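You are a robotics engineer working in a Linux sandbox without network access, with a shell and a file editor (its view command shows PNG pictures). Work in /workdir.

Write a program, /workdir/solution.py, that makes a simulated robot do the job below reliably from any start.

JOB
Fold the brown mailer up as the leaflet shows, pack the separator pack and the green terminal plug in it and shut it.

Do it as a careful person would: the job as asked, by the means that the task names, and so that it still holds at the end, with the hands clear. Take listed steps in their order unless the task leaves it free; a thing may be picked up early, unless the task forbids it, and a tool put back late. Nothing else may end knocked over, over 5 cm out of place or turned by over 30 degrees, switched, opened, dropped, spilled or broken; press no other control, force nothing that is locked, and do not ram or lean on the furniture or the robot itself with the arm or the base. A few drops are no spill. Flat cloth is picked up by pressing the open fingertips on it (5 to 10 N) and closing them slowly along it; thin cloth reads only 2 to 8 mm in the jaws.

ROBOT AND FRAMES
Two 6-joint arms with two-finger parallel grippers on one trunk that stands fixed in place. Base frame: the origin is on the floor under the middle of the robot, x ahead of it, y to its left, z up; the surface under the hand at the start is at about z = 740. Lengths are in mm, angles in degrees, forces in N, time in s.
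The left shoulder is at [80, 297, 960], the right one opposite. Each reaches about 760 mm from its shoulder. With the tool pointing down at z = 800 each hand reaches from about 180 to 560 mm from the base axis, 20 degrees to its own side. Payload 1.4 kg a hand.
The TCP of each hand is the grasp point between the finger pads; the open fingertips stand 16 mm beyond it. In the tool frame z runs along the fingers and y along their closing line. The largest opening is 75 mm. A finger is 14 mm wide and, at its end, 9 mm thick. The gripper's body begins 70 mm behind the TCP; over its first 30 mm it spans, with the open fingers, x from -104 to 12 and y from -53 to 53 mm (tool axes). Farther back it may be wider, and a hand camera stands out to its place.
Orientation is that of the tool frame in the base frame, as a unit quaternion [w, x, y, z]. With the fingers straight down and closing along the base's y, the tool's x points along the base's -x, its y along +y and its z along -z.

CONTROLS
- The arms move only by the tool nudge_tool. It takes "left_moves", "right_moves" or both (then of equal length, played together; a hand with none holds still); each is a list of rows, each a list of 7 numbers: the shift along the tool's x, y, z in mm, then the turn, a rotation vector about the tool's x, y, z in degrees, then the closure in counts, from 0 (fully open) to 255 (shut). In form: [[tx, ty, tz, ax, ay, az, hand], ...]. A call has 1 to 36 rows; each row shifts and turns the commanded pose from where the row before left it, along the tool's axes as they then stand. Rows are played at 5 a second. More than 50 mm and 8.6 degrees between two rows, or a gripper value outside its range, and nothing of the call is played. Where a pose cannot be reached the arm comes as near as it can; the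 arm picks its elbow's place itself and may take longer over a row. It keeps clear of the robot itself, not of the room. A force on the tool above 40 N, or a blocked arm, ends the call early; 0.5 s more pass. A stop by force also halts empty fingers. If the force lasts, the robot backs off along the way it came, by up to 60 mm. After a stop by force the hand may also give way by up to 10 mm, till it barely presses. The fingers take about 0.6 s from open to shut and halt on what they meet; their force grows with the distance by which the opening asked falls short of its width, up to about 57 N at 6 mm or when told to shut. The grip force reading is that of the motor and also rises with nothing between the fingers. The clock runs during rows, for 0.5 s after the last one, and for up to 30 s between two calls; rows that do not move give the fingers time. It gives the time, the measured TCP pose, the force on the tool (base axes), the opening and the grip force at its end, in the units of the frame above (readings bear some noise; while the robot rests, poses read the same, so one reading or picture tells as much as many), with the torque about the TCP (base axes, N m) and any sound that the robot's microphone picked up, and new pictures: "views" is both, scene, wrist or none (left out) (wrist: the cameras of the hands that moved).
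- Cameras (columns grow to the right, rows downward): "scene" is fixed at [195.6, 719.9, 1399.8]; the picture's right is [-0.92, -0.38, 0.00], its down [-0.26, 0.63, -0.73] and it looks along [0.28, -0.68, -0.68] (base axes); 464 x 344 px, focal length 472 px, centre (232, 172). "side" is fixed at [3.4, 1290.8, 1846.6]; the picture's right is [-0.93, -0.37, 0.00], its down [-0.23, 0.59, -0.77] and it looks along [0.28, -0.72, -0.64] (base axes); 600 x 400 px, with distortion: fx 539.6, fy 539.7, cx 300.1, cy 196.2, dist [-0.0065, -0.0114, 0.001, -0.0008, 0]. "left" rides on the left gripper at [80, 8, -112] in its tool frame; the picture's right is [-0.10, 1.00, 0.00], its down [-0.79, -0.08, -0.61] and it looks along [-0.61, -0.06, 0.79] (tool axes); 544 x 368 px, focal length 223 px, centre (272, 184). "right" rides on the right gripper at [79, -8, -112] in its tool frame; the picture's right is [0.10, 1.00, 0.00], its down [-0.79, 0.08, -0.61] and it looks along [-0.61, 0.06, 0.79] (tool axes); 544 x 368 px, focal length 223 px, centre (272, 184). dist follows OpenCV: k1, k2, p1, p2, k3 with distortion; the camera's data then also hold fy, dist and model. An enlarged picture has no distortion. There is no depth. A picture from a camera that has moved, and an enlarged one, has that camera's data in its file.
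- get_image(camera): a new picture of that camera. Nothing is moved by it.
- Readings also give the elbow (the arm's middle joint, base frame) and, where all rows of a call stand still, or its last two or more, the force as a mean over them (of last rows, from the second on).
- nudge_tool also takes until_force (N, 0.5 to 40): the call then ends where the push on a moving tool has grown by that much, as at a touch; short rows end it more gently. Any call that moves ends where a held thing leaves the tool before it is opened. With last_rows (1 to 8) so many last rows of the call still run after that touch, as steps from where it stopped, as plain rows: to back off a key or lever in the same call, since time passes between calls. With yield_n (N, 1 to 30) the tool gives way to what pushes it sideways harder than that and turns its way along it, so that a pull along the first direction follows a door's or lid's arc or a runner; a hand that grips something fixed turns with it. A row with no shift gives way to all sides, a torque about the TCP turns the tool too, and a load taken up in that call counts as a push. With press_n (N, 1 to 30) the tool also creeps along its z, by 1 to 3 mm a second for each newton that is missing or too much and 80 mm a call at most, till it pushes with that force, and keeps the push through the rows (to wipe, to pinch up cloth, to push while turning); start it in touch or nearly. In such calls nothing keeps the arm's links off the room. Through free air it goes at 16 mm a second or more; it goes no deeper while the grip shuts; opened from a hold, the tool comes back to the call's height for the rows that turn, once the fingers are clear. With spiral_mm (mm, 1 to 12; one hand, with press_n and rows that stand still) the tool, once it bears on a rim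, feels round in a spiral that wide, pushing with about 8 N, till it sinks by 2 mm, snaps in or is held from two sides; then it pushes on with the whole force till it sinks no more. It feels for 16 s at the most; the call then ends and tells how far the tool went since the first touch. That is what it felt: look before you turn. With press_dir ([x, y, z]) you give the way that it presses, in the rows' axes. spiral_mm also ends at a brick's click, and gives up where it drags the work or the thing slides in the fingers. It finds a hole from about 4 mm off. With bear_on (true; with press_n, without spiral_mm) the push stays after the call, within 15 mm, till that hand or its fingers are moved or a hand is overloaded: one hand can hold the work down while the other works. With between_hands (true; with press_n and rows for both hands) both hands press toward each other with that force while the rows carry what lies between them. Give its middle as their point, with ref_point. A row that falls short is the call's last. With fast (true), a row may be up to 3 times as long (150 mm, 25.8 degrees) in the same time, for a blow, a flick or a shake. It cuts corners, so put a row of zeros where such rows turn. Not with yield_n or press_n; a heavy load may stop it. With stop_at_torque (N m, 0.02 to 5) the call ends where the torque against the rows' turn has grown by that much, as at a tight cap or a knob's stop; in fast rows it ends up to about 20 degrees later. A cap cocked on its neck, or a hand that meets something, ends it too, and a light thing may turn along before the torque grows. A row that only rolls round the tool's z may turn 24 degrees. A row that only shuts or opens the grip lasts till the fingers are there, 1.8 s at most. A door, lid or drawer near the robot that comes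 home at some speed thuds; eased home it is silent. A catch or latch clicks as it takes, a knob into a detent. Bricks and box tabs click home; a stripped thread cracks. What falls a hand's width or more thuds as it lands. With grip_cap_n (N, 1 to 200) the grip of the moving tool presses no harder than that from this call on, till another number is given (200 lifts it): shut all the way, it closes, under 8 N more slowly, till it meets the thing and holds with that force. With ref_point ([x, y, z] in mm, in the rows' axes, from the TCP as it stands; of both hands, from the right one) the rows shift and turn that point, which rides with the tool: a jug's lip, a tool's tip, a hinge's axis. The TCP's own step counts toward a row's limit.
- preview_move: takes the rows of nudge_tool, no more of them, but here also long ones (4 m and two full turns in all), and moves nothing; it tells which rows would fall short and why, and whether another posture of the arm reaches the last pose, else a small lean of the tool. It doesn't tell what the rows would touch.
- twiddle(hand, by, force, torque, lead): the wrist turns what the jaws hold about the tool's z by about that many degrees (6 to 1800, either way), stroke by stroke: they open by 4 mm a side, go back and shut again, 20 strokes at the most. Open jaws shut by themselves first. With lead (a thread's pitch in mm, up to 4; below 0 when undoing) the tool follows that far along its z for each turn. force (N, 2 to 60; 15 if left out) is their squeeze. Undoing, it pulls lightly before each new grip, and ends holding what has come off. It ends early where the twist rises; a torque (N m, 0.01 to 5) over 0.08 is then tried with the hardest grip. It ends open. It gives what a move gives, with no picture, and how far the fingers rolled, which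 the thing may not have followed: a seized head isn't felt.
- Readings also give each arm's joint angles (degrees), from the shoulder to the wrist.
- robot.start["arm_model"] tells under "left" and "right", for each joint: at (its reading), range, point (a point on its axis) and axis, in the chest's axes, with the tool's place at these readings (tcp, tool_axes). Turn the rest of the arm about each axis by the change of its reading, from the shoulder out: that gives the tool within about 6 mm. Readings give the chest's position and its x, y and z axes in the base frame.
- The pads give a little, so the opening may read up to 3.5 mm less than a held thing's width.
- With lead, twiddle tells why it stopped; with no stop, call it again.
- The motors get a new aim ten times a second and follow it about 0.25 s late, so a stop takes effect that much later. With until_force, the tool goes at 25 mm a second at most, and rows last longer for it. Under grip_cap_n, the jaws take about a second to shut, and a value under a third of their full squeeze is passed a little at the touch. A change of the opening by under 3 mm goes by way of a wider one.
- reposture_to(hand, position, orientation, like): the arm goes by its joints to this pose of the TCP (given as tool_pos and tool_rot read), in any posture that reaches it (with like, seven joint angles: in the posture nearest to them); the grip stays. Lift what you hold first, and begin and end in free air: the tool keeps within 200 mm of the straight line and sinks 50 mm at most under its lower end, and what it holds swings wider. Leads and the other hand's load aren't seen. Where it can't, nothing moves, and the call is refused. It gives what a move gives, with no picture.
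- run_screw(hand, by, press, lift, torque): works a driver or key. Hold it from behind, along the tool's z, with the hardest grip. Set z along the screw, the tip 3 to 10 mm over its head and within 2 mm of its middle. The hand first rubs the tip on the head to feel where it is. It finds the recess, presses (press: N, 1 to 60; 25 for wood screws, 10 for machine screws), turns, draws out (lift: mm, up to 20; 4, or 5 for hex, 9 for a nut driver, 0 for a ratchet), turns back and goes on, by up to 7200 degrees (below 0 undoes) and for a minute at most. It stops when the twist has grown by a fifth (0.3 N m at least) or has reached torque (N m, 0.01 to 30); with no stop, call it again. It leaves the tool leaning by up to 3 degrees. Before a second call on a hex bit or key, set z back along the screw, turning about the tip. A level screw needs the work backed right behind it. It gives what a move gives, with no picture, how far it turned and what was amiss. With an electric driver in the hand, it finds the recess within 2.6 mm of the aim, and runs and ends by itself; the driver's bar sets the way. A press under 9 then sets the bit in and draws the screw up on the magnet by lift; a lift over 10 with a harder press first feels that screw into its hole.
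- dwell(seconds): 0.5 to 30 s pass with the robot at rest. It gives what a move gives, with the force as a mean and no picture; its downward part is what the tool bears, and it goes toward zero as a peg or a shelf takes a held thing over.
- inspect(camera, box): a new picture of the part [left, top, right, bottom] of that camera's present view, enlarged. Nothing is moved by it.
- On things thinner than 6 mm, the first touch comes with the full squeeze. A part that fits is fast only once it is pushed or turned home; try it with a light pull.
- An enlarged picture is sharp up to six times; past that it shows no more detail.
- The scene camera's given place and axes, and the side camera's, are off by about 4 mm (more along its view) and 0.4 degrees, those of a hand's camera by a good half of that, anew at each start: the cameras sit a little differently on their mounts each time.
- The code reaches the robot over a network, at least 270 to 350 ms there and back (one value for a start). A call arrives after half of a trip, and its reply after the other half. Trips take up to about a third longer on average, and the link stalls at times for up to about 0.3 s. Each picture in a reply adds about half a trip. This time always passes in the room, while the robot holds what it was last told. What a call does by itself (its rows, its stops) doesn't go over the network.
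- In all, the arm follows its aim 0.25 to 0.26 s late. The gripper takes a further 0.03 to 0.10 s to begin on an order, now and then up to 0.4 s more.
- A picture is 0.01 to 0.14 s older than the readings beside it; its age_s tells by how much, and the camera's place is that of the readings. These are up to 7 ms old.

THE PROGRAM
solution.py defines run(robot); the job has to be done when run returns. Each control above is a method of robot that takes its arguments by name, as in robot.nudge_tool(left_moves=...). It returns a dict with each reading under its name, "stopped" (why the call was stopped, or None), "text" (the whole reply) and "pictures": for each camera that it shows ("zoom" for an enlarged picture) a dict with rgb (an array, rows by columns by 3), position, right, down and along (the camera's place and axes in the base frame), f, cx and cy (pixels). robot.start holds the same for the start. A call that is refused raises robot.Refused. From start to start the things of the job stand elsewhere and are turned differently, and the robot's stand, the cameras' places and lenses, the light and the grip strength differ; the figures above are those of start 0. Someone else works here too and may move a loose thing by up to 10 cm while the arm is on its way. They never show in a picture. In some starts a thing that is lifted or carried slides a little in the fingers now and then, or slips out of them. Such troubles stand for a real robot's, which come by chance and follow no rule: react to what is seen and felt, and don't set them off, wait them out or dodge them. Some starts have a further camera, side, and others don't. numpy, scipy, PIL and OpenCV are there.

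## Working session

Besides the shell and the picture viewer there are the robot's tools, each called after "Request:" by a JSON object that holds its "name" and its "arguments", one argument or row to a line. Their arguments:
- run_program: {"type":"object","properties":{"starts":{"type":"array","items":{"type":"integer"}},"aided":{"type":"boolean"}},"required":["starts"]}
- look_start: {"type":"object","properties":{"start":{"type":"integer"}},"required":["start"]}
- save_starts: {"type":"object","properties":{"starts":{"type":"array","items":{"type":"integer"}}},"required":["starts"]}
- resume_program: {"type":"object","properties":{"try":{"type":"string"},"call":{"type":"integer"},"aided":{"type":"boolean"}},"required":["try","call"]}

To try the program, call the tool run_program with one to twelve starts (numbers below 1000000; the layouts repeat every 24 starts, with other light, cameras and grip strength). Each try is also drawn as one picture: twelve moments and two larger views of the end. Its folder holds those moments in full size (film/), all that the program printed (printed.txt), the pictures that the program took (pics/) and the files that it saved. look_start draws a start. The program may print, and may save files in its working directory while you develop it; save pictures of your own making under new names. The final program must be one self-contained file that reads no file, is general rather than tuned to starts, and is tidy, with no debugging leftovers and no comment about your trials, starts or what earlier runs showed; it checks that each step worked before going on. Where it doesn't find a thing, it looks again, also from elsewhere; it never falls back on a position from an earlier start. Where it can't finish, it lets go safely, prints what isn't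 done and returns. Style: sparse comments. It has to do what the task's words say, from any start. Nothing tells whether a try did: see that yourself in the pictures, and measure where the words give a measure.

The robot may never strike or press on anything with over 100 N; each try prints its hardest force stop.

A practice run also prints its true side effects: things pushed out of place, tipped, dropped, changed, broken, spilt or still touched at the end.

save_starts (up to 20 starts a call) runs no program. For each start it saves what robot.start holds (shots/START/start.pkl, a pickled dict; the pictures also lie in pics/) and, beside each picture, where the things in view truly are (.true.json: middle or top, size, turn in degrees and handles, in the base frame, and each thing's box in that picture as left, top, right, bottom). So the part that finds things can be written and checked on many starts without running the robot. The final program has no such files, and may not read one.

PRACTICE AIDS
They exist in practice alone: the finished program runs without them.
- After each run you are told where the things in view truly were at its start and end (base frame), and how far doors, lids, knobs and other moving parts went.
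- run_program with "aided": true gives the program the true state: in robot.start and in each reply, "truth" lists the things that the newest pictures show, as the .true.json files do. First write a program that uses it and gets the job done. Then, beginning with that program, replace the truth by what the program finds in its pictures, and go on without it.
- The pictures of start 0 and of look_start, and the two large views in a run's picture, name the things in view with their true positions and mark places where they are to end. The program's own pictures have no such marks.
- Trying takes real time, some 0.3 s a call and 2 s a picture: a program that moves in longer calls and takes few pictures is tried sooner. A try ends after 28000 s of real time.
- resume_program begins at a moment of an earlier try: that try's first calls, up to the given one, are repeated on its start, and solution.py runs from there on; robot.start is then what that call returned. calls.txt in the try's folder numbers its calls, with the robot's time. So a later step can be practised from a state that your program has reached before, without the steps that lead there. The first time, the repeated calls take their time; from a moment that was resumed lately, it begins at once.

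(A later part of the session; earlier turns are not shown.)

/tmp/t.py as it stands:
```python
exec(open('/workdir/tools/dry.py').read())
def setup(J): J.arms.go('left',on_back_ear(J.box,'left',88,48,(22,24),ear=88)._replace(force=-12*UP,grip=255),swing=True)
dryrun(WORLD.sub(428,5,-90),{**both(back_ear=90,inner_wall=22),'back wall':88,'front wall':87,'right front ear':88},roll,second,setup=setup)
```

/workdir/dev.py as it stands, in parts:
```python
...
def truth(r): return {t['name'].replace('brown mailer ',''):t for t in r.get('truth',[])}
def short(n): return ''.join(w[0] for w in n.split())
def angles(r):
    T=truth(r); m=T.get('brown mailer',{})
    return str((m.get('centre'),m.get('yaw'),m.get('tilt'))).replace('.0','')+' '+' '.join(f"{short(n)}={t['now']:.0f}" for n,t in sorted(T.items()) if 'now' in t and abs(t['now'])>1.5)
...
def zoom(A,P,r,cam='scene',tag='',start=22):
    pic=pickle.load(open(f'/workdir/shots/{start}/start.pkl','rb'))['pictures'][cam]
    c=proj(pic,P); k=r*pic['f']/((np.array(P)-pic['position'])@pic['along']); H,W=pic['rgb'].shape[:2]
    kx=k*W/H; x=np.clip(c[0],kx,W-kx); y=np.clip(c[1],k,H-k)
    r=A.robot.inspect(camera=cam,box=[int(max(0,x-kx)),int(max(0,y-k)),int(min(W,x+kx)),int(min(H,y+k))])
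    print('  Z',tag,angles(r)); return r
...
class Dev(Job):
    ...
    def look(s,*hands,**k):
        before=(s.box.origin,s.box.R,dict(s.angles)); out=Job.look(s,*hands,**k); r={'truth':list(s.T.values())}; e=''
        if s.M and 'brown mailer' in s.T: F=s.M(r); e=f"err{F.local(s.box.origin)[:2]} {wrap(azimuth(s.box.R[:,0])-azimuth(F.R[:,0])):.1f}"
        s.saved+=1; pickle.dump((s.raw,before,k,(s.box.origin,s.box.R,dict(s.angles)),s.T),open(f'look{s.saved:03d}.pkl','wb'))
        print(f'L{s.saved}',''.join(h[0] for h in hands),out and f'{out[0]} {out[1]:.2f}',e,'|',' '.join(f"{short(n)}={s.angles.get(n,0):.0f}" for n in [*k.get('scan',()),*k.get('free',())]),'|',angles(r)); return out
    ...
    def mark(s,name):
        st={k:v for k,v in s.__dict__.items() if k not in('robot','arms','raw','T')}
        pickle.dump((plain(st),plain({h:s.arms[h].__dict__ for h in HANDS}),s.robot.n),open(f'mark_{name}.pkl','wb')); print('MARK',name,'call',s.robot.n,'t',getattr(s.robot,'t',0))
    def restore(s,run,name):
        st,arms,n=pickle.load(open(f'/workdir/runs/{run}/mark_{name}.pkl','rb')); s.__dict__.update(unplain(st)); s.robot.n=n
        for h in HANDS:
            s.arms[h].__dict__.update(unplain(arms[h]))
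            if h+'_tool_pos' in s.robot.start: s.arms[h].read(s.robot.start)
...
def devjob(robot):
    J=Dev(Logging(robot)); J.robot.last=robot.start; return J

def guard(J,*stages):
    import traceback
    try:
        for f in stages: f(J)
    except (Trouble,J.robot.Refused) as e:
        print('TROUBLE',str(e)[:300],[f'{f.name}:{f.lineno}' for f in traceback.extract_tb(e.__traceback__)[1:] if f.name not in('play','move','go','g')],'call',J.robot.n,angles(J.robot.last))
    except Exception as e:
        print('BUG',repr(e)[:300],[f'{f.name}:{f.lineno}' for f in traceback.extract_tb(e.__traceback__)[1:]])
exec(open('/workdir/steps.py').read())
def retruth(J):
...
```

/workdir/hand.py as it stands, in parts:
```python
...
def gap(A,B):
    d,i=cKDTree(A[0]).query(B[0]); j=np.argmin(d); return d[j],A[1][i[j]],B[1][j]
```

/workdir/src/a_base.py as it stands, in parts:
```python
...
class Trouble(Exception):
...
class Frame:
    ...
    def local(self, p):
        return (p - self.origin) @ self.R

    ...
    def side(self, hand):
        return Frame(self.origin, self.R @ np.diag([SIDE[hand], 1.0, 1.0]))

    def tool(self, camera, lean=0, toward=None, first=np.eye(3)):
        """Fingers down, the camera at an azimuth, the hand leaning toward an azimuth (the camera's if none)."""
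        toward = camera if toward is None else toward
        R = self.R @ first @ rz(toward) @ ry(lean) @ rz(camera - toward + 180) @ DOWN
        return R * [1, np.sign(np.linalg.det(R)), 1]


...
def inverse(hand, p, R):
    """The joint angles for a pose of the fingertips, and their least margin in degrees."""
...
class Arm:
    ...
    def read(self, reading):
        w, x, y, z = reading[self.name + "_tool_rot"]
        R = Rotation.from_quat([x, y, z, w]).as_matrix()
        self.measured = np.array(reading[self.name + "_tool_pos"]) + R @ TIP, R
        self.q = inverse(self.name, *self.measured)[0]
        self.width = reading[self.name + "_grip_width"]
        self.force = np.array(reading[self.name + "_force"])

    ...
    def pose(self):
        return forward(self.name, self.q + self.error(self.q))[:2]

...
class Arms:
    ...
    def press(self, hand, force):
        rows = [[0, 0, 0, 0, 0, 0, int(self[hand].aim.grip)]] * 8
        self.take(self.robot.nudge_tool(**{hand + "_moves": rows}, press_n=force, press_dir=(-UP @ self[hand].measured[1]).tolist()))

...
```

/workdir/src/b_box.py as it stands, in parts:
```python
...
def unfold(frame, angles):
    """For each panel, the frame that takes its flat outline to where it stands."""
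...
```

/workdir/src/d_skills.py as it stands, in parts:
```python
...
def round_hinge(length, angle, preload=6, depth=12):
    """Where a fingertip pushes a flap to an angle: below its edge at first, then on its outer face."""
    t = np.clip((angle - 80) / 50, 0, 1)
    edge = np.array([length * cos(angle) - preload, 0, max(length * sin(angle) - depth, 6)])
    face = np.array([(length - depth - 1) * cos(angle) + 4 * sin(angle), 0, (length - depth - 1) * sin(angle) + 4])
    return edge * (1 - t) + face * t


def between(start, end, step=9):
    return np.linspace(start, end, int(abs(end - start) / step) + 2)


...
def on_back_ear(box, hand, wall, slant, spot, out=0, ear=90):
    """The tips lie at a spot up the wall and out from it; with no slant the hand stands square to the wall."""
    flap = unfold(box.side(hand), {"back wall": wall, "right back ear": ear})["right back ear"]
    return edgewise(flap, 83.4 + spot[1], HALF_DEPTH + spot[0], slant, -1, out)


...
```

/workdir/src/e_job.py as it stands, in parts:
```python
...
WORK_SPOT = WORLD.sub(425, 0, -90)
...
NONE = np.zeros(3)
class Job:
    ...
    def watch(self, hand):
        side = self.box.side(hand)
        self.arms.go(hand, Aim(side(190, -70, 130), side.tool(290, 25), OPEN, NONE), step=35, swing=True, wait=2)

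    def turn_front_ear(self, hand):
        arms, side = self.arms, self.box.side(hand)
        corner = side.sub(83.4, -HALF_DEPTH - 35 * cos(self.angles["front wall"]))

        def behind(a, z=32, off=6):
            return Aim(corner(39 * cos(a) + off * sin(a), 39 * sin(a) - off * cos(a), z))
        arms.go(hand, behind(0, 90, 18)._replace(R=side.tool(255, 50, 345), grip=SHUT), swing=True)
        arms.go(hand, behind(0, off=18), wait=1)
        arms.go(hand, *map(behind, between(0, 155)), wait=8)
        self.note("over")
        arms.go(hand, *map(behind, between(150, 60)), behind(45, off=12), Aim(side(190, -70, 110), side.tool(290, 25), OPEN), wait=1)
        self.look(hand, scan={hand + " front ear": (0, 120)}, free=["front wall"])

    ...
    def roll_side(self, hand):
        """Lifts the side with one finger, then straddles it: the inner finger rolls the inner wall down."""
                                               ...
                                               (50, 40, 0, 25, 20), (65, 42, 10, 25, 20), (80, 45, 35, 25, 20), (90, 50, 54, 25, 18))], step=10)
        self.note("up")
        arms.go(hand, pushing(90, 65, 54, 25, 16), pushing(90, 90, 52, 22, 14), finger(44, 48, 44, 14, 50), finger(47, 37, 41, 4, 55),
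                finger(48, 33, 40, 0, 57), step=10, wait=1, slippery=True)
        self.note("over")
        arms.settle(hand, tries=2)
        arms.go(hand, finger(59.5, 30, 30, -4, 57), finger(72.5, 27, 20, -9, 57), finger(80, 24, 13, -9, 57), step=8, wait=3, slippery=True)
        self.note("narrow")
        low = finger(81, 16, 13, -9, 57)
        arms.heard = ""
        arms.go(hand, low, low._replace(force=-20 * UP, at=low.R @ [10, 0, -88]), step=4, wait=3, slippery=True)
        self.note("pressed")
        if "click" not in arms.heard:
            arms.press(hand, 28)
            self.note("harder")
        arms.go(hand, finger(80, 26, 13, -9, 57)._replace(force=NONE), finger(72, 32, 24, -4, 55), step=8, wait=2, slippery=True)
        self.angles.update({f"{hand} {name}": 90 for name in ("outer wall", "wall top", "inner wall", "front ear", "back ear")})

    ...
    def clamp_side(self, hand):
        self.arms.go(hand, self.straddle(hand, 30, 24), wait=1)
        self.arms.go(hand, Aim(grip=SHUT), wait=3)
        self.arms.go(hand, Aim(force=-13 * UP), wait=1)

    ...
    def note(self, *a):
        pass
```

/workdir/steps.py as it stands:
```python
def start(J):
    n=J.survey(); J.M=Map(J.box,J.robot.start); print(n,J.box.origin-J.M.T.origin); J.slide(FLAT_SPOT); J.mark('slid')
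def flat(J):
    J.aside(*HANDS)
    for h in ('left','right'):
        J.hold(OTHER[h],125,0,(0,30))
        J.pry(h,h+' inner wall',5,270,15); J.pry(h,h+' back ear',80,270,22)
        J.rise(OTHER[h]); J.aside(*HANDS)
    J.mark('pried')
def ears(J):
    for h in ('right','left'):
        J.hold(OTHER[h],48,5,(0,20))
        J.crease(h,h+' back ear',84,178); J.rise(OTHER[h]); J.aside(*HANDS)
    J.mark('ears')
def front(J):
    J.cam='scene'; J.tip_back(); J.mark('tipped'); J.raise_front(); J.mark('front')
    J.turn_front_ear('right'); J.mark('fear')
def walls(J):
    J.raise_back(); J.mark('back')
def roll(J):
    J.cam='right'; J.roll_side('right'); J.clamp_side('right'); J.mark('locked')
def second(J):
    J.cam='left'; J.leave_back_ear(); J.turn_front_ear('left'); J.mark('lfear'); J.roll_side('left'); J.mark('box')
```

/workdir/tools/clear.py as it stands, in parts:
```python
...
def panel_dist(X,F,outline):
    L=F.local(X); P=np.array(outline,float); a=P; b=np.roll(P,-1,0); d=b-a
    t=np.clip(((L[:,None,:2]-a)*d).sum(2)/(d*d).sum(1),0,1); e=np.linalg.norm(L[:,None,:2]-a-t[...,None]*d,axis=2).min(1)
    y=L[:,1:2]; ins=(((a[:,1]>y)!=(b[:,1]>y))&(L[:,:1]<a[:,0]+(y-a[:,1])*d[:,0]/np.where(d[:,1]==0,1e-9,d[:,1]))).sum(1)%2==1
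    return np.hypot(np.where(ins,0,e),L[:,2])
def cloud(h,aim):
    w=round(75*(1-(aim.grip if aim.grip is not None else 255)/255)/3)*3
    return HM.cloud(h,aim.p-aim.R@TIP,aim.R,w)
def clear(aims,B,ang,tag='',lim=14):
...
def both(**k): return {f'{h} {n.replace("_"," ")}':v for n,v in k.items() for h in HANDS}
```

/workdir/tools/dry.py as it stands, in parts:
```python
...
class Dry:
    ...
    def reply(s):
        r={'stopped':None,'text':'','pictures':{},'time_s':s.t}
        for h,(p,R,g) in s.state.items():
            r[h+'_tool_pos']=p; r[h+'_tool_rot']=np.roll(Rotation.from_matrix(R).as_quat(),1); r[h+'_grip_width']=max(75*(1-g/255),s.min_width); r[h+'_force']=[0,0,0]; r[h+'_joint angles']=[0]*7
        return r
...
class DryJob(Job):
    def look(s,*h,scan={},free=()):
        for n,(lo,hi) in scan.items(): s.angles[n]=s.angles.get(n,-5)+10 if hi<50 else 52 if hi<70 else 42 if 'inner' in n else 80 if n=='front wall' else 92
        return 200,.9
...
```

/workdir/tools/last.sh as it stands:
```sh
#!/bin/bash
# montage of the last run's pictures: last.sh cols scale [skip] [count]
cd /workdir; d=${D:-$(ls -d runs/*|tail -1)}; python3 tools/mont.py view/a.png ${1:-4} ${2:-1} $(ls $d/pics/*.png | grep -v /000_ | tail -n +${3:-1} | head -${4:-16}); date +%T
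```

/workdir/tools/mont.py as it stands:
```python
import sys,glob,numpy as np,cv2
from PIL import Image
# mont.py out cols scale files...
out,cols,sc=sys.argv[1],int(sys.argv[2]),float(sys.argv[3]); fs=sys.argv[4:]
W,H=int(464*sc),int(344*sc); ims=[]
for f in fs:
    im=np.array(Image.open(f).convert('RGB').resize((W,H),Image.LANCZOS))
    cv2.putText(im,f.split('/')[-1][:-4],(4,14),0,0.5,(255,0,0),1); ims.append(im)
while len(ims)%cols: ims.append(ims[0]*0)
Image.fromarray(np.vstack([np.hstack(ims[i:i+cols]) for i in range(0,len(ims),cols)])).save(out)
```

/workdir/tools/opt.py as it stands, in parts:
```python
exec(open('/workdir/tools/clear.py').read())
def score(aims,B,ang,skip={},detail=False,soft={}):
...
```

```bash
cd /workdir; ls runs/063_start22/pics | tr '\n' ' '; bash tools/last.sh 3 0.8 7 9; cat runs/063_start22/calls.txt | tail -24 | cut -c1-150
```

```text
528_right.json 528_right.png 531_right.json 531_right.png 538_right.json 538_right.png 541_right.json 541_right.png 547_right.json 547_right.png 550_right.json 550_right.png 566_left.json 566_left.png 573_left.json 573_left.png 576_left.json 576_left.png 584_left.json 584_left.png 587_left.json 587_left.png 591_left.json 591_left.png 594_left.json 594_left.png 596_left.json 596_left.png 13:51:31
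518 712.4 s preview_move
519 718.0 s nudge_tool
520 718.2 s get_image
521 719.6 s preview_move
522 722.4 s nudge_tool
523 722.7 s preview_move
524 724.5 s nudge_tool
525 724.8 s preview_move
526 730.4 s nudge_tool
527 730.7 s get_image
528 731.2 s preview_move
529 734.5 s nudge_tool
530 734.8 s get_image
531 735.9 s nudge_tool
532 736.3 s preview_move
533 738.5 s nudge_tool
534 738.8 s get_image
535 739.2 s preview_move
536 742.2 s nudge_tool
537 742.5 s get_image
538 745.0 s nudge_tool
539 745.3 s get_image
540 745.8 s preview_move
541 748.2 s nudge_tool
```

View /workdir/view/a.png

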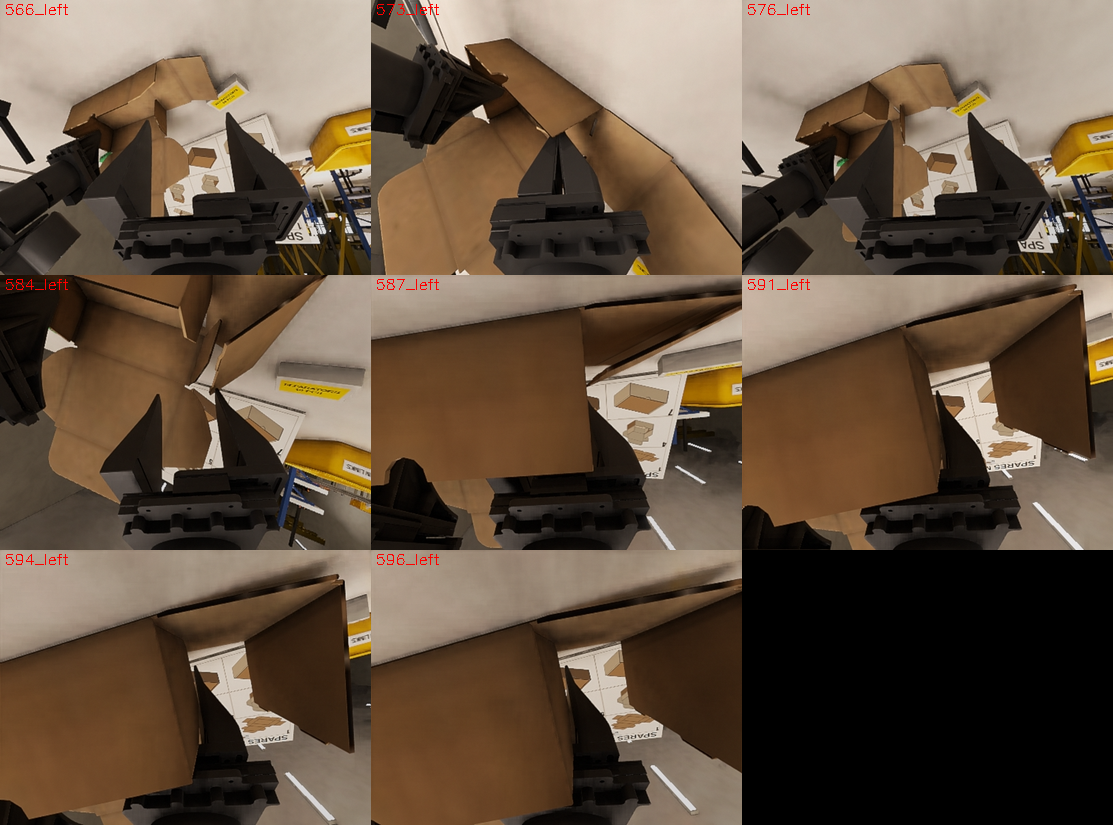

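```bash
cd /workdir
cat > solution.py <<'E'
exec(open('/workdir/dev.py').read())
def ease(J):
    J.arms.go('left', on_back_ear(WORK_SPOT,'left',87,48,(22,24),ear=88)._replace(force=-8*UP), wait=2)
    J.look("right", free=["back wall", "lid", "right back ear", "front wall", "right front ear"]); J.mark('eased')
def roll(J):
    J.roll_side('right'); J.clamp_side('right'); J.mark('locked')
def second(J):
    def n(*a): 
        r=J.robot.get_image(camera='scene'); T=truth(r); print(*a,*[f"{short(k)}={t['now']}" for k,t in sorted(T.items()) if 'now' in t and not k.startswith('right')], J.arms['left'].force@J.box.R, J.box.local(J.arms['left'].pose()[0]))
    n('held')
    J.arms.go("left", Aim(force=NONE), Aim(grip=gap(24)), wait=1); n('open')
    J.arms.go("left", on_back_ear(J.box, "left", 88, 40, (22, 24), 85)); n('out')
    J.watch("left"); n('watch')
    J.look("left", free=["back wall", "lid", "left back ear", "front wall"])
    J.turn_front_ear('left'); n('fear')
    hand='left';arms, side = J.arms, J.box.side(hand)
    def finger(x, z, width, tilt, lean=45):
        return Aim(side(x, lean - 17, z) + side.R @ ry(tilt)[:, 0] * width / 2, side.tool(270, lean, first=ry(tilt)), gap(width))
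    def pushing(outer, inner, width, tilt, depth):
        x, _, z = round_hinge(58.2, outer + inner, 6, depth)
        return finger(HALF_WIDTH + 65 * cos(outer) + x, max(65 * sin(outer) + z, 7), width, tilt)
    arms.go(hand, finger(225, 80, 0, 35), swing=True); n('above')
    arms.go(hand, finger(225, 18, 0, 35), finger(225, 7, 0, 35), wait=1); n('low')
    for a in ((0, 22, 0, 35, 20), (0, 40, 0, 35, 20), (10, 40, 0, 35, 20), (22, 40, 0, 35, 20), (35, 40, 0, 30, 20),(50, 40, 0, 25, 20), (65, 42, 10, 25, 20)):
        arms.go(hand,pushing(*a),step=10); n(a[:2])
        if a[0] in(10,35): J.robot.get_image(camera='left'); zoom(arms,J.box(-100,20,20),70)
def run(robot):
    J=devjob(robot); J.restore('053_start22','back')
    guard(J,ease,roll,second)
E
```

```text
(no output)
```

Request:
{"name": "resume_program", "arguments": {
  "try": "053_start22",
  "call": 473,
  "aided": true
}}

```text
start 22: the program ran to its end; ended at 745 s after 85 calls; force stops 0; side effects: spares box right side is still touched; spares box right inner is still touched; spares box left inner is still touched; picture: runs/064_start22/film.png
truly, at the start (base frame, mm): brown mailer middle [365.0, -53.0, 741.0], turned -98.0 degrees; separator pack middle [488.0, 231.0, 749.0], turned 111.0 degrees; brown mailer inside top [369.0, -54.0, 742.0], turned -98.0 degrees; green terminal plug middle [605.0, -225.0, 749.0], turned -74.0 degrees; brown mailer left front ear middle [298.0, 64.0, 741.0], turned to -0.0 degrees (shut 90.0, open 0.0); brown mailer left wall top middle [385.0, 94.0, 741.0], turned to 0.0 degrees (shut 90.0, open 0.0); brown mailer left outer wall middle [381.0, 62.0, 741.0], turned to -0.0 degrees (shut 90.0, open 0.0); brown mailer left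 inner wall middle [389.0, 125.0, 741.0], turned to 0.0 degrees (shut 90.0, open 0.0); brown mailer front wall middle [283.0, -42.0, 741.0], turned to 0.0 degrees (shut 90.0, open 0.0); brown mailer left back ear middle [461.0, 42.0, 741.0], turned to 0.0 degrees (shut 90.0, open 0.0); brown mailer back wall middle [448.0, -64.0, 741.0], turned to -0.0 degrees (shut 90.0, open 0.0); brown mailer left lid wing middle [544.0, 23.0, 741.0], turned to 0.0 degrees (shut 90.0, open 0.0); brown mailer right front ear middle [269.0, -148.0, 741.0], turned to -0.0 degrees (shut 90.0, open 0.0); brown mailer right outer wall middle [349.0, -168.0, 741.0], turned to -0.0 degrees (shut 90.0, open 0.0); brown mailer lid middle [529.0, -76.0, 741.0], turned to -0.0 degrees (shut 90.0, open 0.0); brown mailer right inner wall middle [340.0, -231.0, 741.0], turned to 0.0 degrees (shut 90.0, open 0.0)
truly, at the end (base frame, mm): brown mailer middle [439.0, 9.0, 741.0], turned -88.0 degrees; separator pack middle [493.0, 233.0, 749.0], turned 116.0 degrees; green terminal plug middle [605.0, -226.0, 749.0], turned -73.0 degrees; brown mailer right outer wall middle [441.0, -76.0, 771.0], turned to 90.2 degrees (shut 90.0, open 0.0); brown mailer right inner wall middle [441.0, -72.0, 774.0], turned to 120.6 degrees (shut 90.0, open 0.0); brown mailer right front ear middle [409.0, -75.0, 771.0], turned to 89.7 degrees (shut 90.0, open 0.0); brown mailer left inner wall middle [435.0, 122.0, 811.0], turned to 68.1 degrees (shut 90.0, open 0.0); brown mailer right back ear middle [475.0, -73.0, 772.0], turned to 89.7 degrees (shut 90.0, open 0.0); brown mailer right wall top middle [441.0, -74.0, 802.0], turned to 59.2 degrees (shut 90.0, open 0.0); brown mailer left lid wing middle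 [506.0, 111.0, 853.0], turned to -1.3 degrees (shut 90.0, open 0.0); brown mailer left wall top middle [435.0, 139.0, 786.0], turned to 14.5 degrees (shut 90.0, open 0.0); brown mailer left back ear middle [471.0, 98.0, 772.0], turned to 79.1 degrees (shut 90.0, open 0.0); brown mailer left outer wall middle [435.0, 117.0, 763.0], turned to 45.0 degrees (shut 90.0, open 0.0); brown mailer left front ear middle [404.0, 93.0, 771.0], turned to 86.2 degrees (shut 90.0, open 0.0); brown mailer front wall middle [383.0, 8.0, 771.0], turned to 86.6 degrees (shut 90.0, open 0.0); brown mailer back wall middle [496.0, 11.0, 771.0], turned to 82.1 degrees (shut 90.0, open 0.0)
truly, parts that move: brown mailer left front ear turns from 90 (shut) to 0 (open) degrees: -0 at the start, -1.1 to 153.6 on the way, 86.2 at the end; brown mailer left wall top turns from 90 (shut) to 0 (open) degrees: 0 at the start, 0 to 16.8 on the way, 14.5 at the end; brown mailer left outer wall turns from 90 (shut) to 0 (open) degrees: -0 at the start, -0.1 to 45 on the way, 45 at the end; brown mailer left inner wall turns from 90 (shut) to 0 (open) degrees: 0 at the start, 0 to 70.4 on the way, 68.1 at the end; brown mailer front wall turns from 90 (shut) to 0 (open) degrees: 0 at the start, 0 to 87.5 on the way, 86.6 at the end; brown mailer left back ear turns from 90 (shut) to 0 (open) degrees: 0 at the start, 0 to 90.1 on the way, 79.1 at the end; brown mailer back wall turns from 90 (shut) to 0 (open) degrees: -0 at the start, -0 to 92.1 on the way, 82.1 at the end; brown mailer left lid wing turns from 90 (shut) to 0 (open) degrees: 0 at the start, -1.3 to 0 on the way, -1.3 at the end
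.1] er[-6.2  2.4  3.2] F[-1.4 -0.1  2.5]
   pressed ([436, 15, 741], -89, 0) bw=86 lbe=90 rbe=90 rfe=90 riw=105 row=90 rwt=74 w 0.9 13.1 el[-4.1 -1.9  1.2] F[-1.1 -1.4  7.9] er[-7.4 -2.3 -3.3] F[-1.6  4.  15.4]
   harder ([436, 15, 741], -89, 0) bw=86 lbe=90 rbe=90 rfe=90 riw=106 row=90 rwt=73 w 0.9 13.0 el[-4.1 -1.7  0.9] F[-2.1 -0.6  7.7] er[-7.9 -0.9 -6.6] F[ 1.8 -6.8 30.1]
MARK locked call 505 t 694.3
held bw=86.4 lbe=87.9 lfe=-1.1 liw=21.5 llw=-1.0 low=0.7 lwt=0.6 [-0.2 -1.5  6.7] [-82.8  29.2  25.3]
open bw=86.4 lbe=85.4 lfe=-1.1 liw=21.5 llw=-1.1 low=0.7 lwt=0.6 [-1.5 -3.3  0.6] [-83.1  29.5  25.6]
out bw=86.4 fw=86.7 lbe=85.4 lfe=-1.1 llw=-1.1 low=0.7 [ 1.8  4.2 -1.4] [-81.  -33.3  80.5]
watch bw=86.3 fw=86.7 lbe=85.4 lfe=-1.1 liw=21.5 l=-1.4 [ 0.4  0.  -2.5] [-188.7  -70.9  132.3]
L32 l 339 0.82 err[ 2.1 -1.6] -0.3 | bw=86 l=-2 lbe=86 fw=87 | ([438, 10, 741], -88, 0) bw=86 fw=87 lbe=85 liw=22 rbe=90 rfe=90 riw=120 row=90 rwt=60
   over ([438, 10, 741], -88, 0) bw=86 fw=87 lbe=85 lfe=154 rbe=90 rfe=90 riw=120 row=90 rwt=60 w 0.1 5.2 el[-1.7 -0.3 -1.8] F[-0.8  4.  -3.4] er[ -0.8  -9.8 -24.5] F[ 0.3 -2.1 13.7]
L33 l 366 0.81 err[ 2.8 -3.2] -0.7 | lfe=86 fw=88 | ([438, 10, 741], -88, 0) bw=86 fw=87 lfe=86 liw=21 rbe=90 rfe=90 riw=120 row=90 rwt=60
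fear bw=85.8 fw=86.6 lfe=86.2 liw=21.4 lwt=0.6 l=-1.4 [ 1.1  4.5 -0.8] [-189.8  -67.1  111.1]
above bw=85.8 fw=86.6 liw=21.4 llw=-1.3 lwt=0.6 l=-1.4 [0.2 0.3 2.1] [-226.8   22.9   73.1]
low bw=85.7 fw=86.6 liw=21.4 low=0.7 lwt=0.6 l=-1.4 [-1.9 -5.6  7.7] [-222.1   20.     5.5]
(0, 22) bw=85.7 fw=86.6 lbe=67.3 liw=22.7 low=0.2 lwt=0.9 [-1.9 -2.4  5.4] [-199.3   26.4    6. ]
(0, 40) bw=85.6 fw=86.6 lbe=67.3 liw=30.1 low=-0.0 lwt=2.6 [-3.5  1.8 -3.8] [-194.6   27.7   14.7]
(10, 40) bw=85.6 fw=86.6 lbe=67.3 liw=35.1 low=6.8 lwt=5.9 [-1.3  3.1 -5.4] [-183.8   28.1   35.2]
  Z  ([438, 10, 741], -88, 0) bw=86 fw=87 lbe=67 liw=35 low=7 lwt=6 rbe=90 rfe=90 riw=120 row=90 rwt=60
(22, 40) bw=85.5 fw=86.6 lbe=67.3 liw=39.5 llw=-1.3 low=16.0 lwt=8.2 [-2.   0.2 -4.1] [-170.5   27.5   53.8]
(35, 40) fw=86.6 lbe=67.7 lfe=86.2 liw=57.1 llw=-1.3 low=17.3 lwt=15.6 [-1.2 -0.3 -3.8] [-151.8   26.1   69.2]
  Z  ([438, 10, 741], -88, 0) fw=87 lbe=68 lfe=86 liw=57 low=18 lwt=15 rbe=90 rfe=90 riw=120 row=90 rwt=59
(50, 40) fw=86.6 lbe=69.2 lfe=86.2 liw=70.3 llw=-1.3 low=23.6 lwt=16.4 [-1.4  1.4 -4.3] [-129.7   25.8   82.5]
(65, 42) fw=86.6 lbe=79.1 lfe=86.2 liw=68.1 llw=-1.3 low=45.0 lwt=14.5 [-2.1 -0.8 -1.9] [-107.5   26.    90.3]
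```

```bash
cd /workdir; cat > /tmp/s1.py <<'E'
exec(open('/workdir/tools/clear.py').read())
B=WORLD.sub(428,5,-90); ang={**both(back_ear=88),'back wall':86,'front wall':87,'right front ear':90,'right outer wall':90,'right wall top':90,'right inner wall':90,'left inner wall':22}
side=B.side('left'); corner=side.sub(83.4,-HALF_DEPTH-35*cos(87))
Rr=B.side('right'); RH=cloud('right',Aim(Rr(83.3,20,30),Rr.tool(270,45),gap(6)))
tree=cKDTree(RH[0])
def test(att,z,r=39):
    out={}
    for a in (0,50,80,100,120,140,155):
        aim=Aim(corner(r*cos(a)+6*sin(a),r*sin(a)-6*cos(a),z),side.tool(*att),255)
        X,L=cloud('left',aim); Fs=unfold(B,{**ang,'left front ear':a}); m=inverse('left',aim.p,aim.R)[1]
        out['m']=min(out.get('m',99),m); out['R']=min(out.get('R',999),tree.query(X[::3])[0].min())
        near=np.linalg.norm(X-B.origin,axis=1)<260; X,L=X[near][::2],L[near][::2]
        for n in('left back ear','left lid wing','lid','front wall'):
            out[short(n)]=min(out.get(short(n),99),panel_dist(X,Fs[n],PANELS[n].outline).min())
        hi=X[:,2]>740+z+8
        out['lfe']=min(out.get('lfe',99),panel_dist(X[hi],Fs['left front ear'],PANELS['left front ear'].outline).min())
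    return out
for att in ((255,50,345),(255,30,345),(270,20,270),(270,15,300),(270,20,330),(250,20,300),(240,20,300),(240,10,300),(230,20,330),(220,20,330),(290,20,300),(300,20,300),(270,25,290)):
    for z in (32,36): print(att,z,{k:round(v) for k,v in test(att,z).items()})
E
python3 /tmp/s1.py
```

```text
(255, 50, 345) 32 {'m': 42, 'R': 91, 'lbe': 8, 'llw': 0, 'l': 30, 'fw': 5, 'lfe': 0}
(255, 50, 345) 36 {'m': 42, 'R': 89, 'lbe': 10, 'llw': 0, 'l': 30, 'fw': 5, 'lfe': 0}
(255, 30, 345) 32 {'m': 52, 'R': 77, 'lbe': 7, 'llw': 0, 'l': 1, 'fw': 5, 'lfe': 0}
(255, 30, 345) 36 {'m': 52, 'R': 77, 'lbe': 10, 'llw': 0, 'l': 0, 'fw': 7, 'lfe': 0}
(270, 20, 270) 32 {'m': 52, 'R': 20, 'lbe': 13, 'llw': 11, 'l': 11, 'fw': 4, 'lfe': 0}
(270, 20, 270) 36 {'m': 52, 'R': 21, 'lbe': 14, 'llw': 11, 'l': 11, 'fw': 5, 'lfe': 0}
(270, 15, 300) 32 {'m': 55, 'R': 40, 'lbe': 10, 'llw': 0, 'l': 0, 'fw': 8, 'lfe': 0}
(270, 15, 300) 36 {'m': 56, 'R': 40, 'lbe': 12, 'llw': 0, 'l': 0, 'fw': 9, 'lfe': 0}
(270, 20, 330) 32 {'m': 54, 'R': 57, 'lbe': 9, 'llw': 0, 'l': 0, 'fw': 9, 'lfe': 0}
(270, 20, 330) 36 {'m': 54, 'R': 57, 'lbe': 11, 'llw': 0, 'l': 0, 'fw': 10, 'lfe': 0}
(250, 20, 300) 32 {'m': 47, 'R': 44, 'lbe': 12, 'llw': 0, 'l': 0, 'fw': 1, 'lfe': 0}
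(250, 20, 300) 36 {'m': 47, 'R': 44, 'lbe': 13, 'llw': 0, 'l': 0, 'fw': 3, 'lfe': 0}
(240, 20, 300) 32 {'m': 46, 'R': 46, 'lbe': 12, 'llw': 0, 'l': 5, 'fw': 1, 'lfe': 0}
(240, 20, 300) 36 {'m': 46, 'R': 46, 'lbe': 13, 'llw': 0, 'l': 5, 'fw': 2, 'lfe': 0}
(240, 10, 300) 32 {'m': 55, 'R': 37, 'lbe': 9, 'llw': 0, 'l': 0, 'fw': 5, 'lfe': 0}
(240, 10, 300) 36 {'m': 55, 'R': 37, 'lbe': 10, 'llw': 0, 'l': 0, 'fw': 7, 'lfe': 0}
(230, 20, 330) 32 {'m': 49, 'R': 62, 'lbe': 10, 'llw': 0, 'l': 19, 'fw': 2, 'lfe': 0}
(230, 20, 330) 36 {'m': 49, 'R': 62, 'lbe': 12, 'llw': 0, 'l': 19, 'fw': 5, 'lfe': 0}
(220, 20, 330) 32 {'m': 41, 'R': 67, 'lbe': 11, 'llw': 0, 'l': 30, 'fw': 2, 'lfe': 0}
(220, 20, 330) 36 {'m': 41, 'R': 67, 'lbe': 12, 'llw': 0, 'l': 30, 'fw': 5, 'lfe': 0}
(290, 20, 300) 32 {'m': 50, 'R': 15, 'lbe': 11, 'llw': 0, 'l': 5, 'fw': 2, 'lfe': 0}
(290, 20, 300) 36 {'m': 51, 'R': 15, 'lbe': 12, 'llw': 0, 'l': 5, 'fw': 4, 'lfe': 0}
(300, 20, 300) 32 {'m': 51, 'R': 3, 'lbe': 12, 'llw': 0, 'l': 0, 'fw': 2, 'lfe': 0}
(300, 20, 300) 36 {'m': 51, 'R': 3, 'lbe': 13, 'llw': 0, 'l': 1, 'fw': 3, 'lfe': 0}
(270, 25, 290) 32 {'m': 43, 'R': 41, 'lbe': 14, 'llw': 18, 'l': 19, 'fw': 1, 'lfe': 0}
(270, 25, 290) 36 {'m': 44, 'R': 41, 'lbe': 15, 'llw': 19, 'l': 20, 'fw': 3, 'lfe': 0}
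```

```bash
cd /workdir; python3 - <<'E'
import re
s=open('src/e_job.py').read()
a=s.index("        low = finger(81, 16, 13, -9, 57)"); b=s.index("        self.angles.update({f\"{hand} {name}\": 90 for name in (\"outer wall\"")
s=s[:a]+'''        low, high = finger(80.5, 16, 13, -9, 57)._replace(grip=SHUT), finger(80, 24, 13, -9, 57)._replace(force=NONE)
        arms.heard = ""
        for squeeze in (6, 11, 4, 16):
            arms.go(hand, low._replace(p=low.p + 5 * UP), step=4, wait=5, slippery=True, grip_cap_n=squeeze)
            self.note("squeezed", squeeze)
            arms.go(hand, low, low._replace(force=-20 * UP, at=low.R @ [10, 0, -88]), step=4, wait=3, slippery=True)
            self.note("pressed")
            if "click" not in arms.heard:
                arms.press(hand, 28)
                self.note("harder")
            arms.go(hand, low._replace(grip=gap(16)), high._replace(grip=gap(16)), wait=1, slippery=True, grip_cap_n=200)
            if "click" in arms.heard:
                break
        else:
            raise Trouble(f"the tabs of the {hand} wall did not click home")
        arms.go(hand, finger(72, 32, 24, -4, 55), step=8, wait=2, slippery=True)
'''+s[b:]
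s=s.replace('''    def turn_front_ear(self, hand):''','''    def turn_front_ear(self, hand, attitude=(255, 50, 345)):''')
s=s.replace('''behind(0, 90, 18)._replace(R=side.tool(255, 50, 345), grip=SHUT)''','''behind(0, 90, 18)._replace(R=side.tool(*attitude), grip=SHUT)''')
s=s.replace('''        arms.go(hand, *map(behind, between(150, 60)), behind(45, off=12), Aim(''','''        arms.go(hand, *map(behind, between(150, 105)), behind(100, 50), behind(90, 75), Aim(''')
open('src/e_job.py','w').write(s)
s=open('steps.py').read()
s=s.replace("J.turn_front_ear('left')","J.turn_front_ear('left',(270,22,275))")
open('steps.py','w').write(s)
E
cat > solution.py <<'E'
exec(open('/workdir/dev.py').read())
def ease(J):
    J.arms.go('left', on_back_ear(WORK_SPOT,'left',87,48,(22,24),ear=88)._replace(force=-8*UP), wait=2)
    J.look("right", free=["back wall", "lid", "right back ear", "front wall", "right front ear"]); J.mark('eased')
def run(robot):
    J=devjob(robot); J.restore('053_start22','back')
    guard(J,ease,roll,second)
E
sed -i 's/def look(s,\*h,scan={},free=()):/def look(s,*h,scan={},free=()):/; s/^        return s.reply()\nexec//' tools/dry.py
python3 - <<'E'
s=open('/workdir/tools/dry.py').read()
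s=s.replace("r={'stopped':None,'text':'',","r={'stopped':None,'text':'heard: click',")
open('/workdir/tools/dry.py','w').write(s)
E
python3 /tmp/t.py
```

```text
DRY ['roll:21', 'roll_side:243']  {'r:f1--rfe': 3, 'r:f1--rbe': 3}
DRY ['roll_side:246', 'settle:330']  {'r:f1--rfe': 3, 'r:f1--rbe': 3}
DRY ['roll:21', 'roll_side:247']  {'r:body-fw': 1, 'r:body-rfe': 1}
DRY ['roll:21', 'roll_side:252']  {'r:body-fw': 0, 'r:body-rfe': 0}
DRY ['roll:21', 'roll_side:254']  {'r:body-fw': 1, 'r:f1+-rfe': 0, 'r:f1--rfe': 0, 'r:f1+-rbe': 0}
DRY ['roll:21', 'roll_side:259']  {'r:body-fw': 0, 'r:body-rfe': 0}
DRY ['roll:21', 'clamp_side:273']  {'r:f1--rwt': 0}
DRY ['roll:21', 'clamp_side:274']  {'r:f1--rfe': 0}
MARK locked 42
DRY ['second:23', 'leave_back_ear:277']  {'r:f1--rfe': 0, 'l:body-llw': 3}
DRY ['second:23', 'leave_back_ear:278']  {'r:f1--rfe': 0}
DRY ['second:23', 'turn_front_ear:206']  {'r:f1--rfe': 0, 'l:f1--fw': 0}
DRY ['second:23', 'turn_front_ear:208']  {'r:f1--rfe': 0}
MARK lfear 64
DRY ['second:23', 'roll_side:243']  {'r:f1--rfe': 0, 'l:f1+-lbe': 3}
DRY ['roll_side:246', 'settle:330']  {'r:f1--rfe': 0}
DRY ['roll_side:246', 'settle:330']  {'l:f1+-lbe': 3, 'r:f1--rfe': 0}
DRY ['second:23', 'roll_side:247']  {'r:f1--rfe': 0, 'l:body-fw': 1, 'l:f1--lfe': 0}
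DRY ['second:23', 'roll_side:252']  {'l:body-fw': 0, 'l:body-lfe': 0, 'l:f1--lbe': 0, 'r:f1--rfe': 0}
DRY ['second:23', 'roll_side:254']  {'l:body-fw': 1, 'l:f1--lfe': 0, 'r:f1--rfe': 0, 'l:f2+-lfe': 0, 'l:f1+-lbe': 0}
DRY ['second:23', 'roll_side:259']  {'l:body-fw': 0, 'l:body-lfe': 1, 'r:f1--rfe': 0}
DRY ['second:23', 'roll_side:264']  {'r:f1--rfe': 0}
MARK box 94
```

Request:
{"name": "resume_program", "arguments": {
  "try": "053_start22",
  "call": 473,
  "aided": true
}}

```text
start 22: the program ran to its end; ended at 762 s after 83 calls; force stops 0; side effects: spares box is still touched; spares box right side is still touched; spares box right inner is still touched; spares box left roll is still touched; spares box left inner is still touched; picture: runs/065_start22/film.png
truly, at the start (base frame, mm): brown mailer middle [365.0, -53.0, 741.0], turned -98.0 degrees; separator pack middle [488.0, 231.0, 749.0], turned 111.0 degrees; brown mailer inside top [369.0, -54.0, 742.0], turned -98.0 degrees; green terminal plug middle [605.0, -225.0, 749.0], turned -74.0 degrees; brown mailer left front ear middle [298.0, 64.0, 741.0], turned to -0.0 degrees (shut 90.0, open 0.0); brown mailer left wall top middle [385.0, 94.0, 741.0], turned to 0.0 degrees (shut 90.0, open 0.0); brown mailer left outer wall middle [381.0, 62.0, 741.0], turned to -0.0 degrees (shut 90.0, open 0.0); brown mailer left inner wall middle [389.0, 125.0, 741.0], turned to 0.0 degrees (shut 90.0, open 0.0); brown mailer front wall middle [283.0, -42.0, 741.0], turned to 0.0 degrees (shut 90.0, open 0.0); brown mailer left back ear middle [461.0, 42.0, 741.0], turned to 0.0 degrees (shut 90.0, open 0.0); brown mailer back wall middle [448.0, -64.0, 741.0], turned to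 -0.0 degrees (shut 90.0, open 0.0); brown mailer left lid wing middle [544.0, 23.0, 741.0], turned to 0.0 degrees (shut 90.0, open 0.0); brown mailer right front ear middle [269.0, -148.0, 741.0], turned to -0.0 degrees (shut 90.0, open 0.0); brown mailer right outer wall middle [349.0, -168.0, 741.0], turned to -0.0 degrees (shut 90.0, open 0.0); brown mailer lid middle [529.0, -76.0, 741.0], turned to -0.0 degrees (shut 90.0, open 0.0); brown mailer right inner wall middle [340.0, -231.0, 741.0], turned to 0.0 degrees (shut 90.0, open 0.0)
truly, at the end (base frame, mm): brown mailer middle [437.0, 0.0, 741.0], turned -89.0 degrees; separator pack middle [496.0, 235.0, 749.0], turned 118.0 degrees; green terminal plug middle [605.0, -226.0, 749.0], turned -73.0 degrees; brown mailer right outer wall middle [438.0, -86.0, 771.0], turned to 90.4 degrees (shut 90.0, open 0.0); brown mailer right inner wall middle [438.0, -81.0, 771.0], turned to 88.6 degrees (shut 90.0, open 0.0); brown mailer left back ear middle [468.0, 84.0, 771.0], turned to 89.5 degrees (shut 90.0, open 0.0); brown mailer left outer wall middle [436.0, 86.0, 771.0], turned to 89.6 degrees (shut 90.0, open 0.0); brown mailer left inner wall middle [436.0, 81.0, 771.0], turned to 87.9 degrees (shut 90.0, open 0.0); brown mailer right front ear middle [407.0, -84.0, 771.0], turned to 89.9 degrees (shut 90.0, open 0.0); brown mailer right back ear middle [470.0, -83.0, 771.0], turned to 89.9 degrees (shut 90.0, open 0.0); brown mailer right wall top middle [438.0, -83.0, 801.0], turned to 91.9 degrees (shut 90.0, open 0.0); brown mailer left front ear middle [405.0, 83.0, 771.0], turned to 89.5 degrees (shut 90.0, open 0.0); brown mailer back wall middle [493.0, 0.0, 771.0], turned to 86.3 degrees (shut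 90.0, open 0.0); brown mailer left lid wing middle [499.0, 100.0, 854.0], turned to -1.3 degrees (shut 90.0, open 0.0); brown mailer front wall middle [382.0, -1.0, 771.0], turned to 87.5 degrees (shut 90.0, open 0.0); brown mailer right lid wing middle [500.0, -100.0, 854.0], turned to 0.6 degrees (shut 90.0, open 0.0)
truly, parts that move: brown mailer left front ear turns from 90 (shut) to 0 (open) degrees: -0 at the start, -1.1 to 168.5 on the way, 89.5 at the end; brown mailer left wall top turns from 90 (shut) to 0 (open) degrees: 0 at the start, 0 to 50.3 on the way, 50.3 at the end; brown mailer left outer wall turns from 90 (shut) to 0 (open) degrees: -0 at the start, -0 to 90.5 on the way, 89.6 at the end; brown mailer left inner wall turns from 90 (shut) to 0 (open) degrees: 0 at the start, 0 to 128.8 on the way, 87.9 at the end; brown mailer front wall turns from 90 (shut) to 0 (open) degrees: 0 at the start, 0 to 87.5 on the way, 87.5 at the end; brown mailer left back ear turns from 90 (shut) to 0 (open) degrees: 0 at the start, 0 to 90.8 on the way, 89.5 at the end; brown mailer back wall turns from 90 (shut) to 0 (open) degrees: -0 at the start, -0 to 92.1 on the way, 86.3 at the end; brown mailer left lid wing turns from 90 (shut) to 0 (open) degrees: 0 at the start, -2.2 to 0 on the way, -1.3 at the end
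([436, 13, 741], -89, 0) bw=86 lbe=90 liw=21 rbe=90 rfe=90 riw=127 row=90 rwt=48 w 0.9 11.1 el[-3.9 -1.9  1.3] F[-2.8 -3.9  8.6] er[-4.   0.9  3.2] F[-0.1 -1.5  3.5]
   squeezed 6 ([436, 13, 741], -89, 0) bw=86 lbe=90 liw=21 rbe=90 rfe=90 riw=125 row=90 rwt=54 w 0.9 9.9 el[-3.8 -1.7  1.3] F[-1.8 -1.6  7.6] er[-4.1  0.4  4.5] F[ 1.7 -3.8  6.3]
   pressed ([437, 16, 741], -90, 0) bw=87 lbe=91 liw=22 rbe=90 rfe=90 riw=116 row=90 rwt=64 w 0.9 8.0 el[-4.4  0.3  1. ] F[-1.7 -1.9  8.4] er[-9.5 -2.6 -1.9] F[ 3.5 -3.3 20.3]
   harder ([437, 16, 741], -90, 0) bw=87 lbe=91 liw=22 rbe=90 rfe=90 riw=113 row=90 rwt=67 w 0.9 7.8 el[-4.5  0.5  0.9] F[-2.5 -0.7  6.9] er[-8.6 -2.7 -7.4] F[ 5.3 -8.6 32. ]
   SOUND 503 heard: click, click
MARK locked call 511 t 700.2
L32 l 325 0.79 err[ 2.2 -1.1] -0.4 | bw=86 l=-2 lbe=86 fw=88 | ([439, 11, 742], -88, 0) bw=87 fw=88 liw=22 rbe=90 rfe=90 riw=89 row=90 rwt=92
   over ([439, 11, 741], -88, 0) bw=87 fw=88 lbe=85 lfe=168 rbe=89 rfe=90 riw=89 row=90 rwt=92 w 0.0 5.6 el[-1.3  1.7  0.4] F[1.1 3.9 0.4] er[ -1.9  -7.  -23.3] F[-1.6  0.9 10.3]
L33 l 373 0.85 err[ 2.2 -1.6] -0.5 | lfe=95 fw=88 | ([439, 11, 742], -88, 0) bw=86 fw=88 lfe=95 liw=22 rbe=90 rfe=90 riw=89 row=90 rwt=92
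MARK lfear call 528 t 723.6
   up ([439, 10, 741], -88, 0) bw=86 fw=87 lbe=89 lfe=95 liw=43 low=88 lwt=9 rbe=89 rfe=90 riw=89 row=90 rwt=92 w 53.9 5.6 el[-0.9 -0.9 -0.1] F[-2.4 -3.4  1.6] er[ -1.5  -7.4 -23.4] F[-1.   1.4 11. ]
   over ([439, 10, 741], -88, 0) bw=86 fw=87 lbe=89 lfe=89 liw=129 low=88 lwt=10 rbe=90 rfe=90 riw=89 row=90 rwt=92 w 39.9 5.6 el[ 0.7 -1.2 -1. ] F[-3.1 -2.7  2.9] er[ -1.2  -7.7 -23.6] F[-0.9  1.   9.9]
   narrow ([435, 7, 743], -88, 2) bw=86 fw=88 lbe=90 lfe=90 liw=126 low=90 rbe=90 rfe=90 riw=89 row=90 rwt=92 w 12.8 5.6 el[4.6 2.5 2.8] F[ 0.5 -0.8  4.2] er[  2.  -10.7 -21.1] F[-1.4  3.5  3. ]
   squeezed 6 ([437, 2, 743], -88, 2) bw=86 fw=88 lbe=90 lfe=90 liw=126 low=90 rbe=90 rfe=90 riw=89 row=90 rwt=92 w 7.3 5.6 el[10.   3.3  4.8] F[-5.6 -3.6  8. ] er[  4.3 -10.1 -21.1] F[1.1 4.  2.5]
   pressed ([437, 1, 742], -88, 2) bw=86 fw=88 lbe=90 lfe=90 liw=126 low=90 rbe=90 rfe=90 riw=89 row=90 rwt=92 w 6.9 5.6 el[11.5 -0.6  5. ] F[-5.4 -4.3 23.1] er[  4.8 -10.3 -21.8] F[ 1.2  5.5 -0.2]
   harder ([438, -1, 742], -88, 1) bw=86 fw=88 lbe=90 lfe=90 liw=126 low=90 rbe=90 rfe=90 riw=89 row=90 rwt=92 w 6.7 5.6 el[12.4  1.2 -1. ] F[ -9.2 -11.1  32.4] er[  6.7  -9.8 -22.1] F[ 0.5  6.  -0.2]
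   SOUND 554 heard: click, click
MARK box call 556 t 761.5
```

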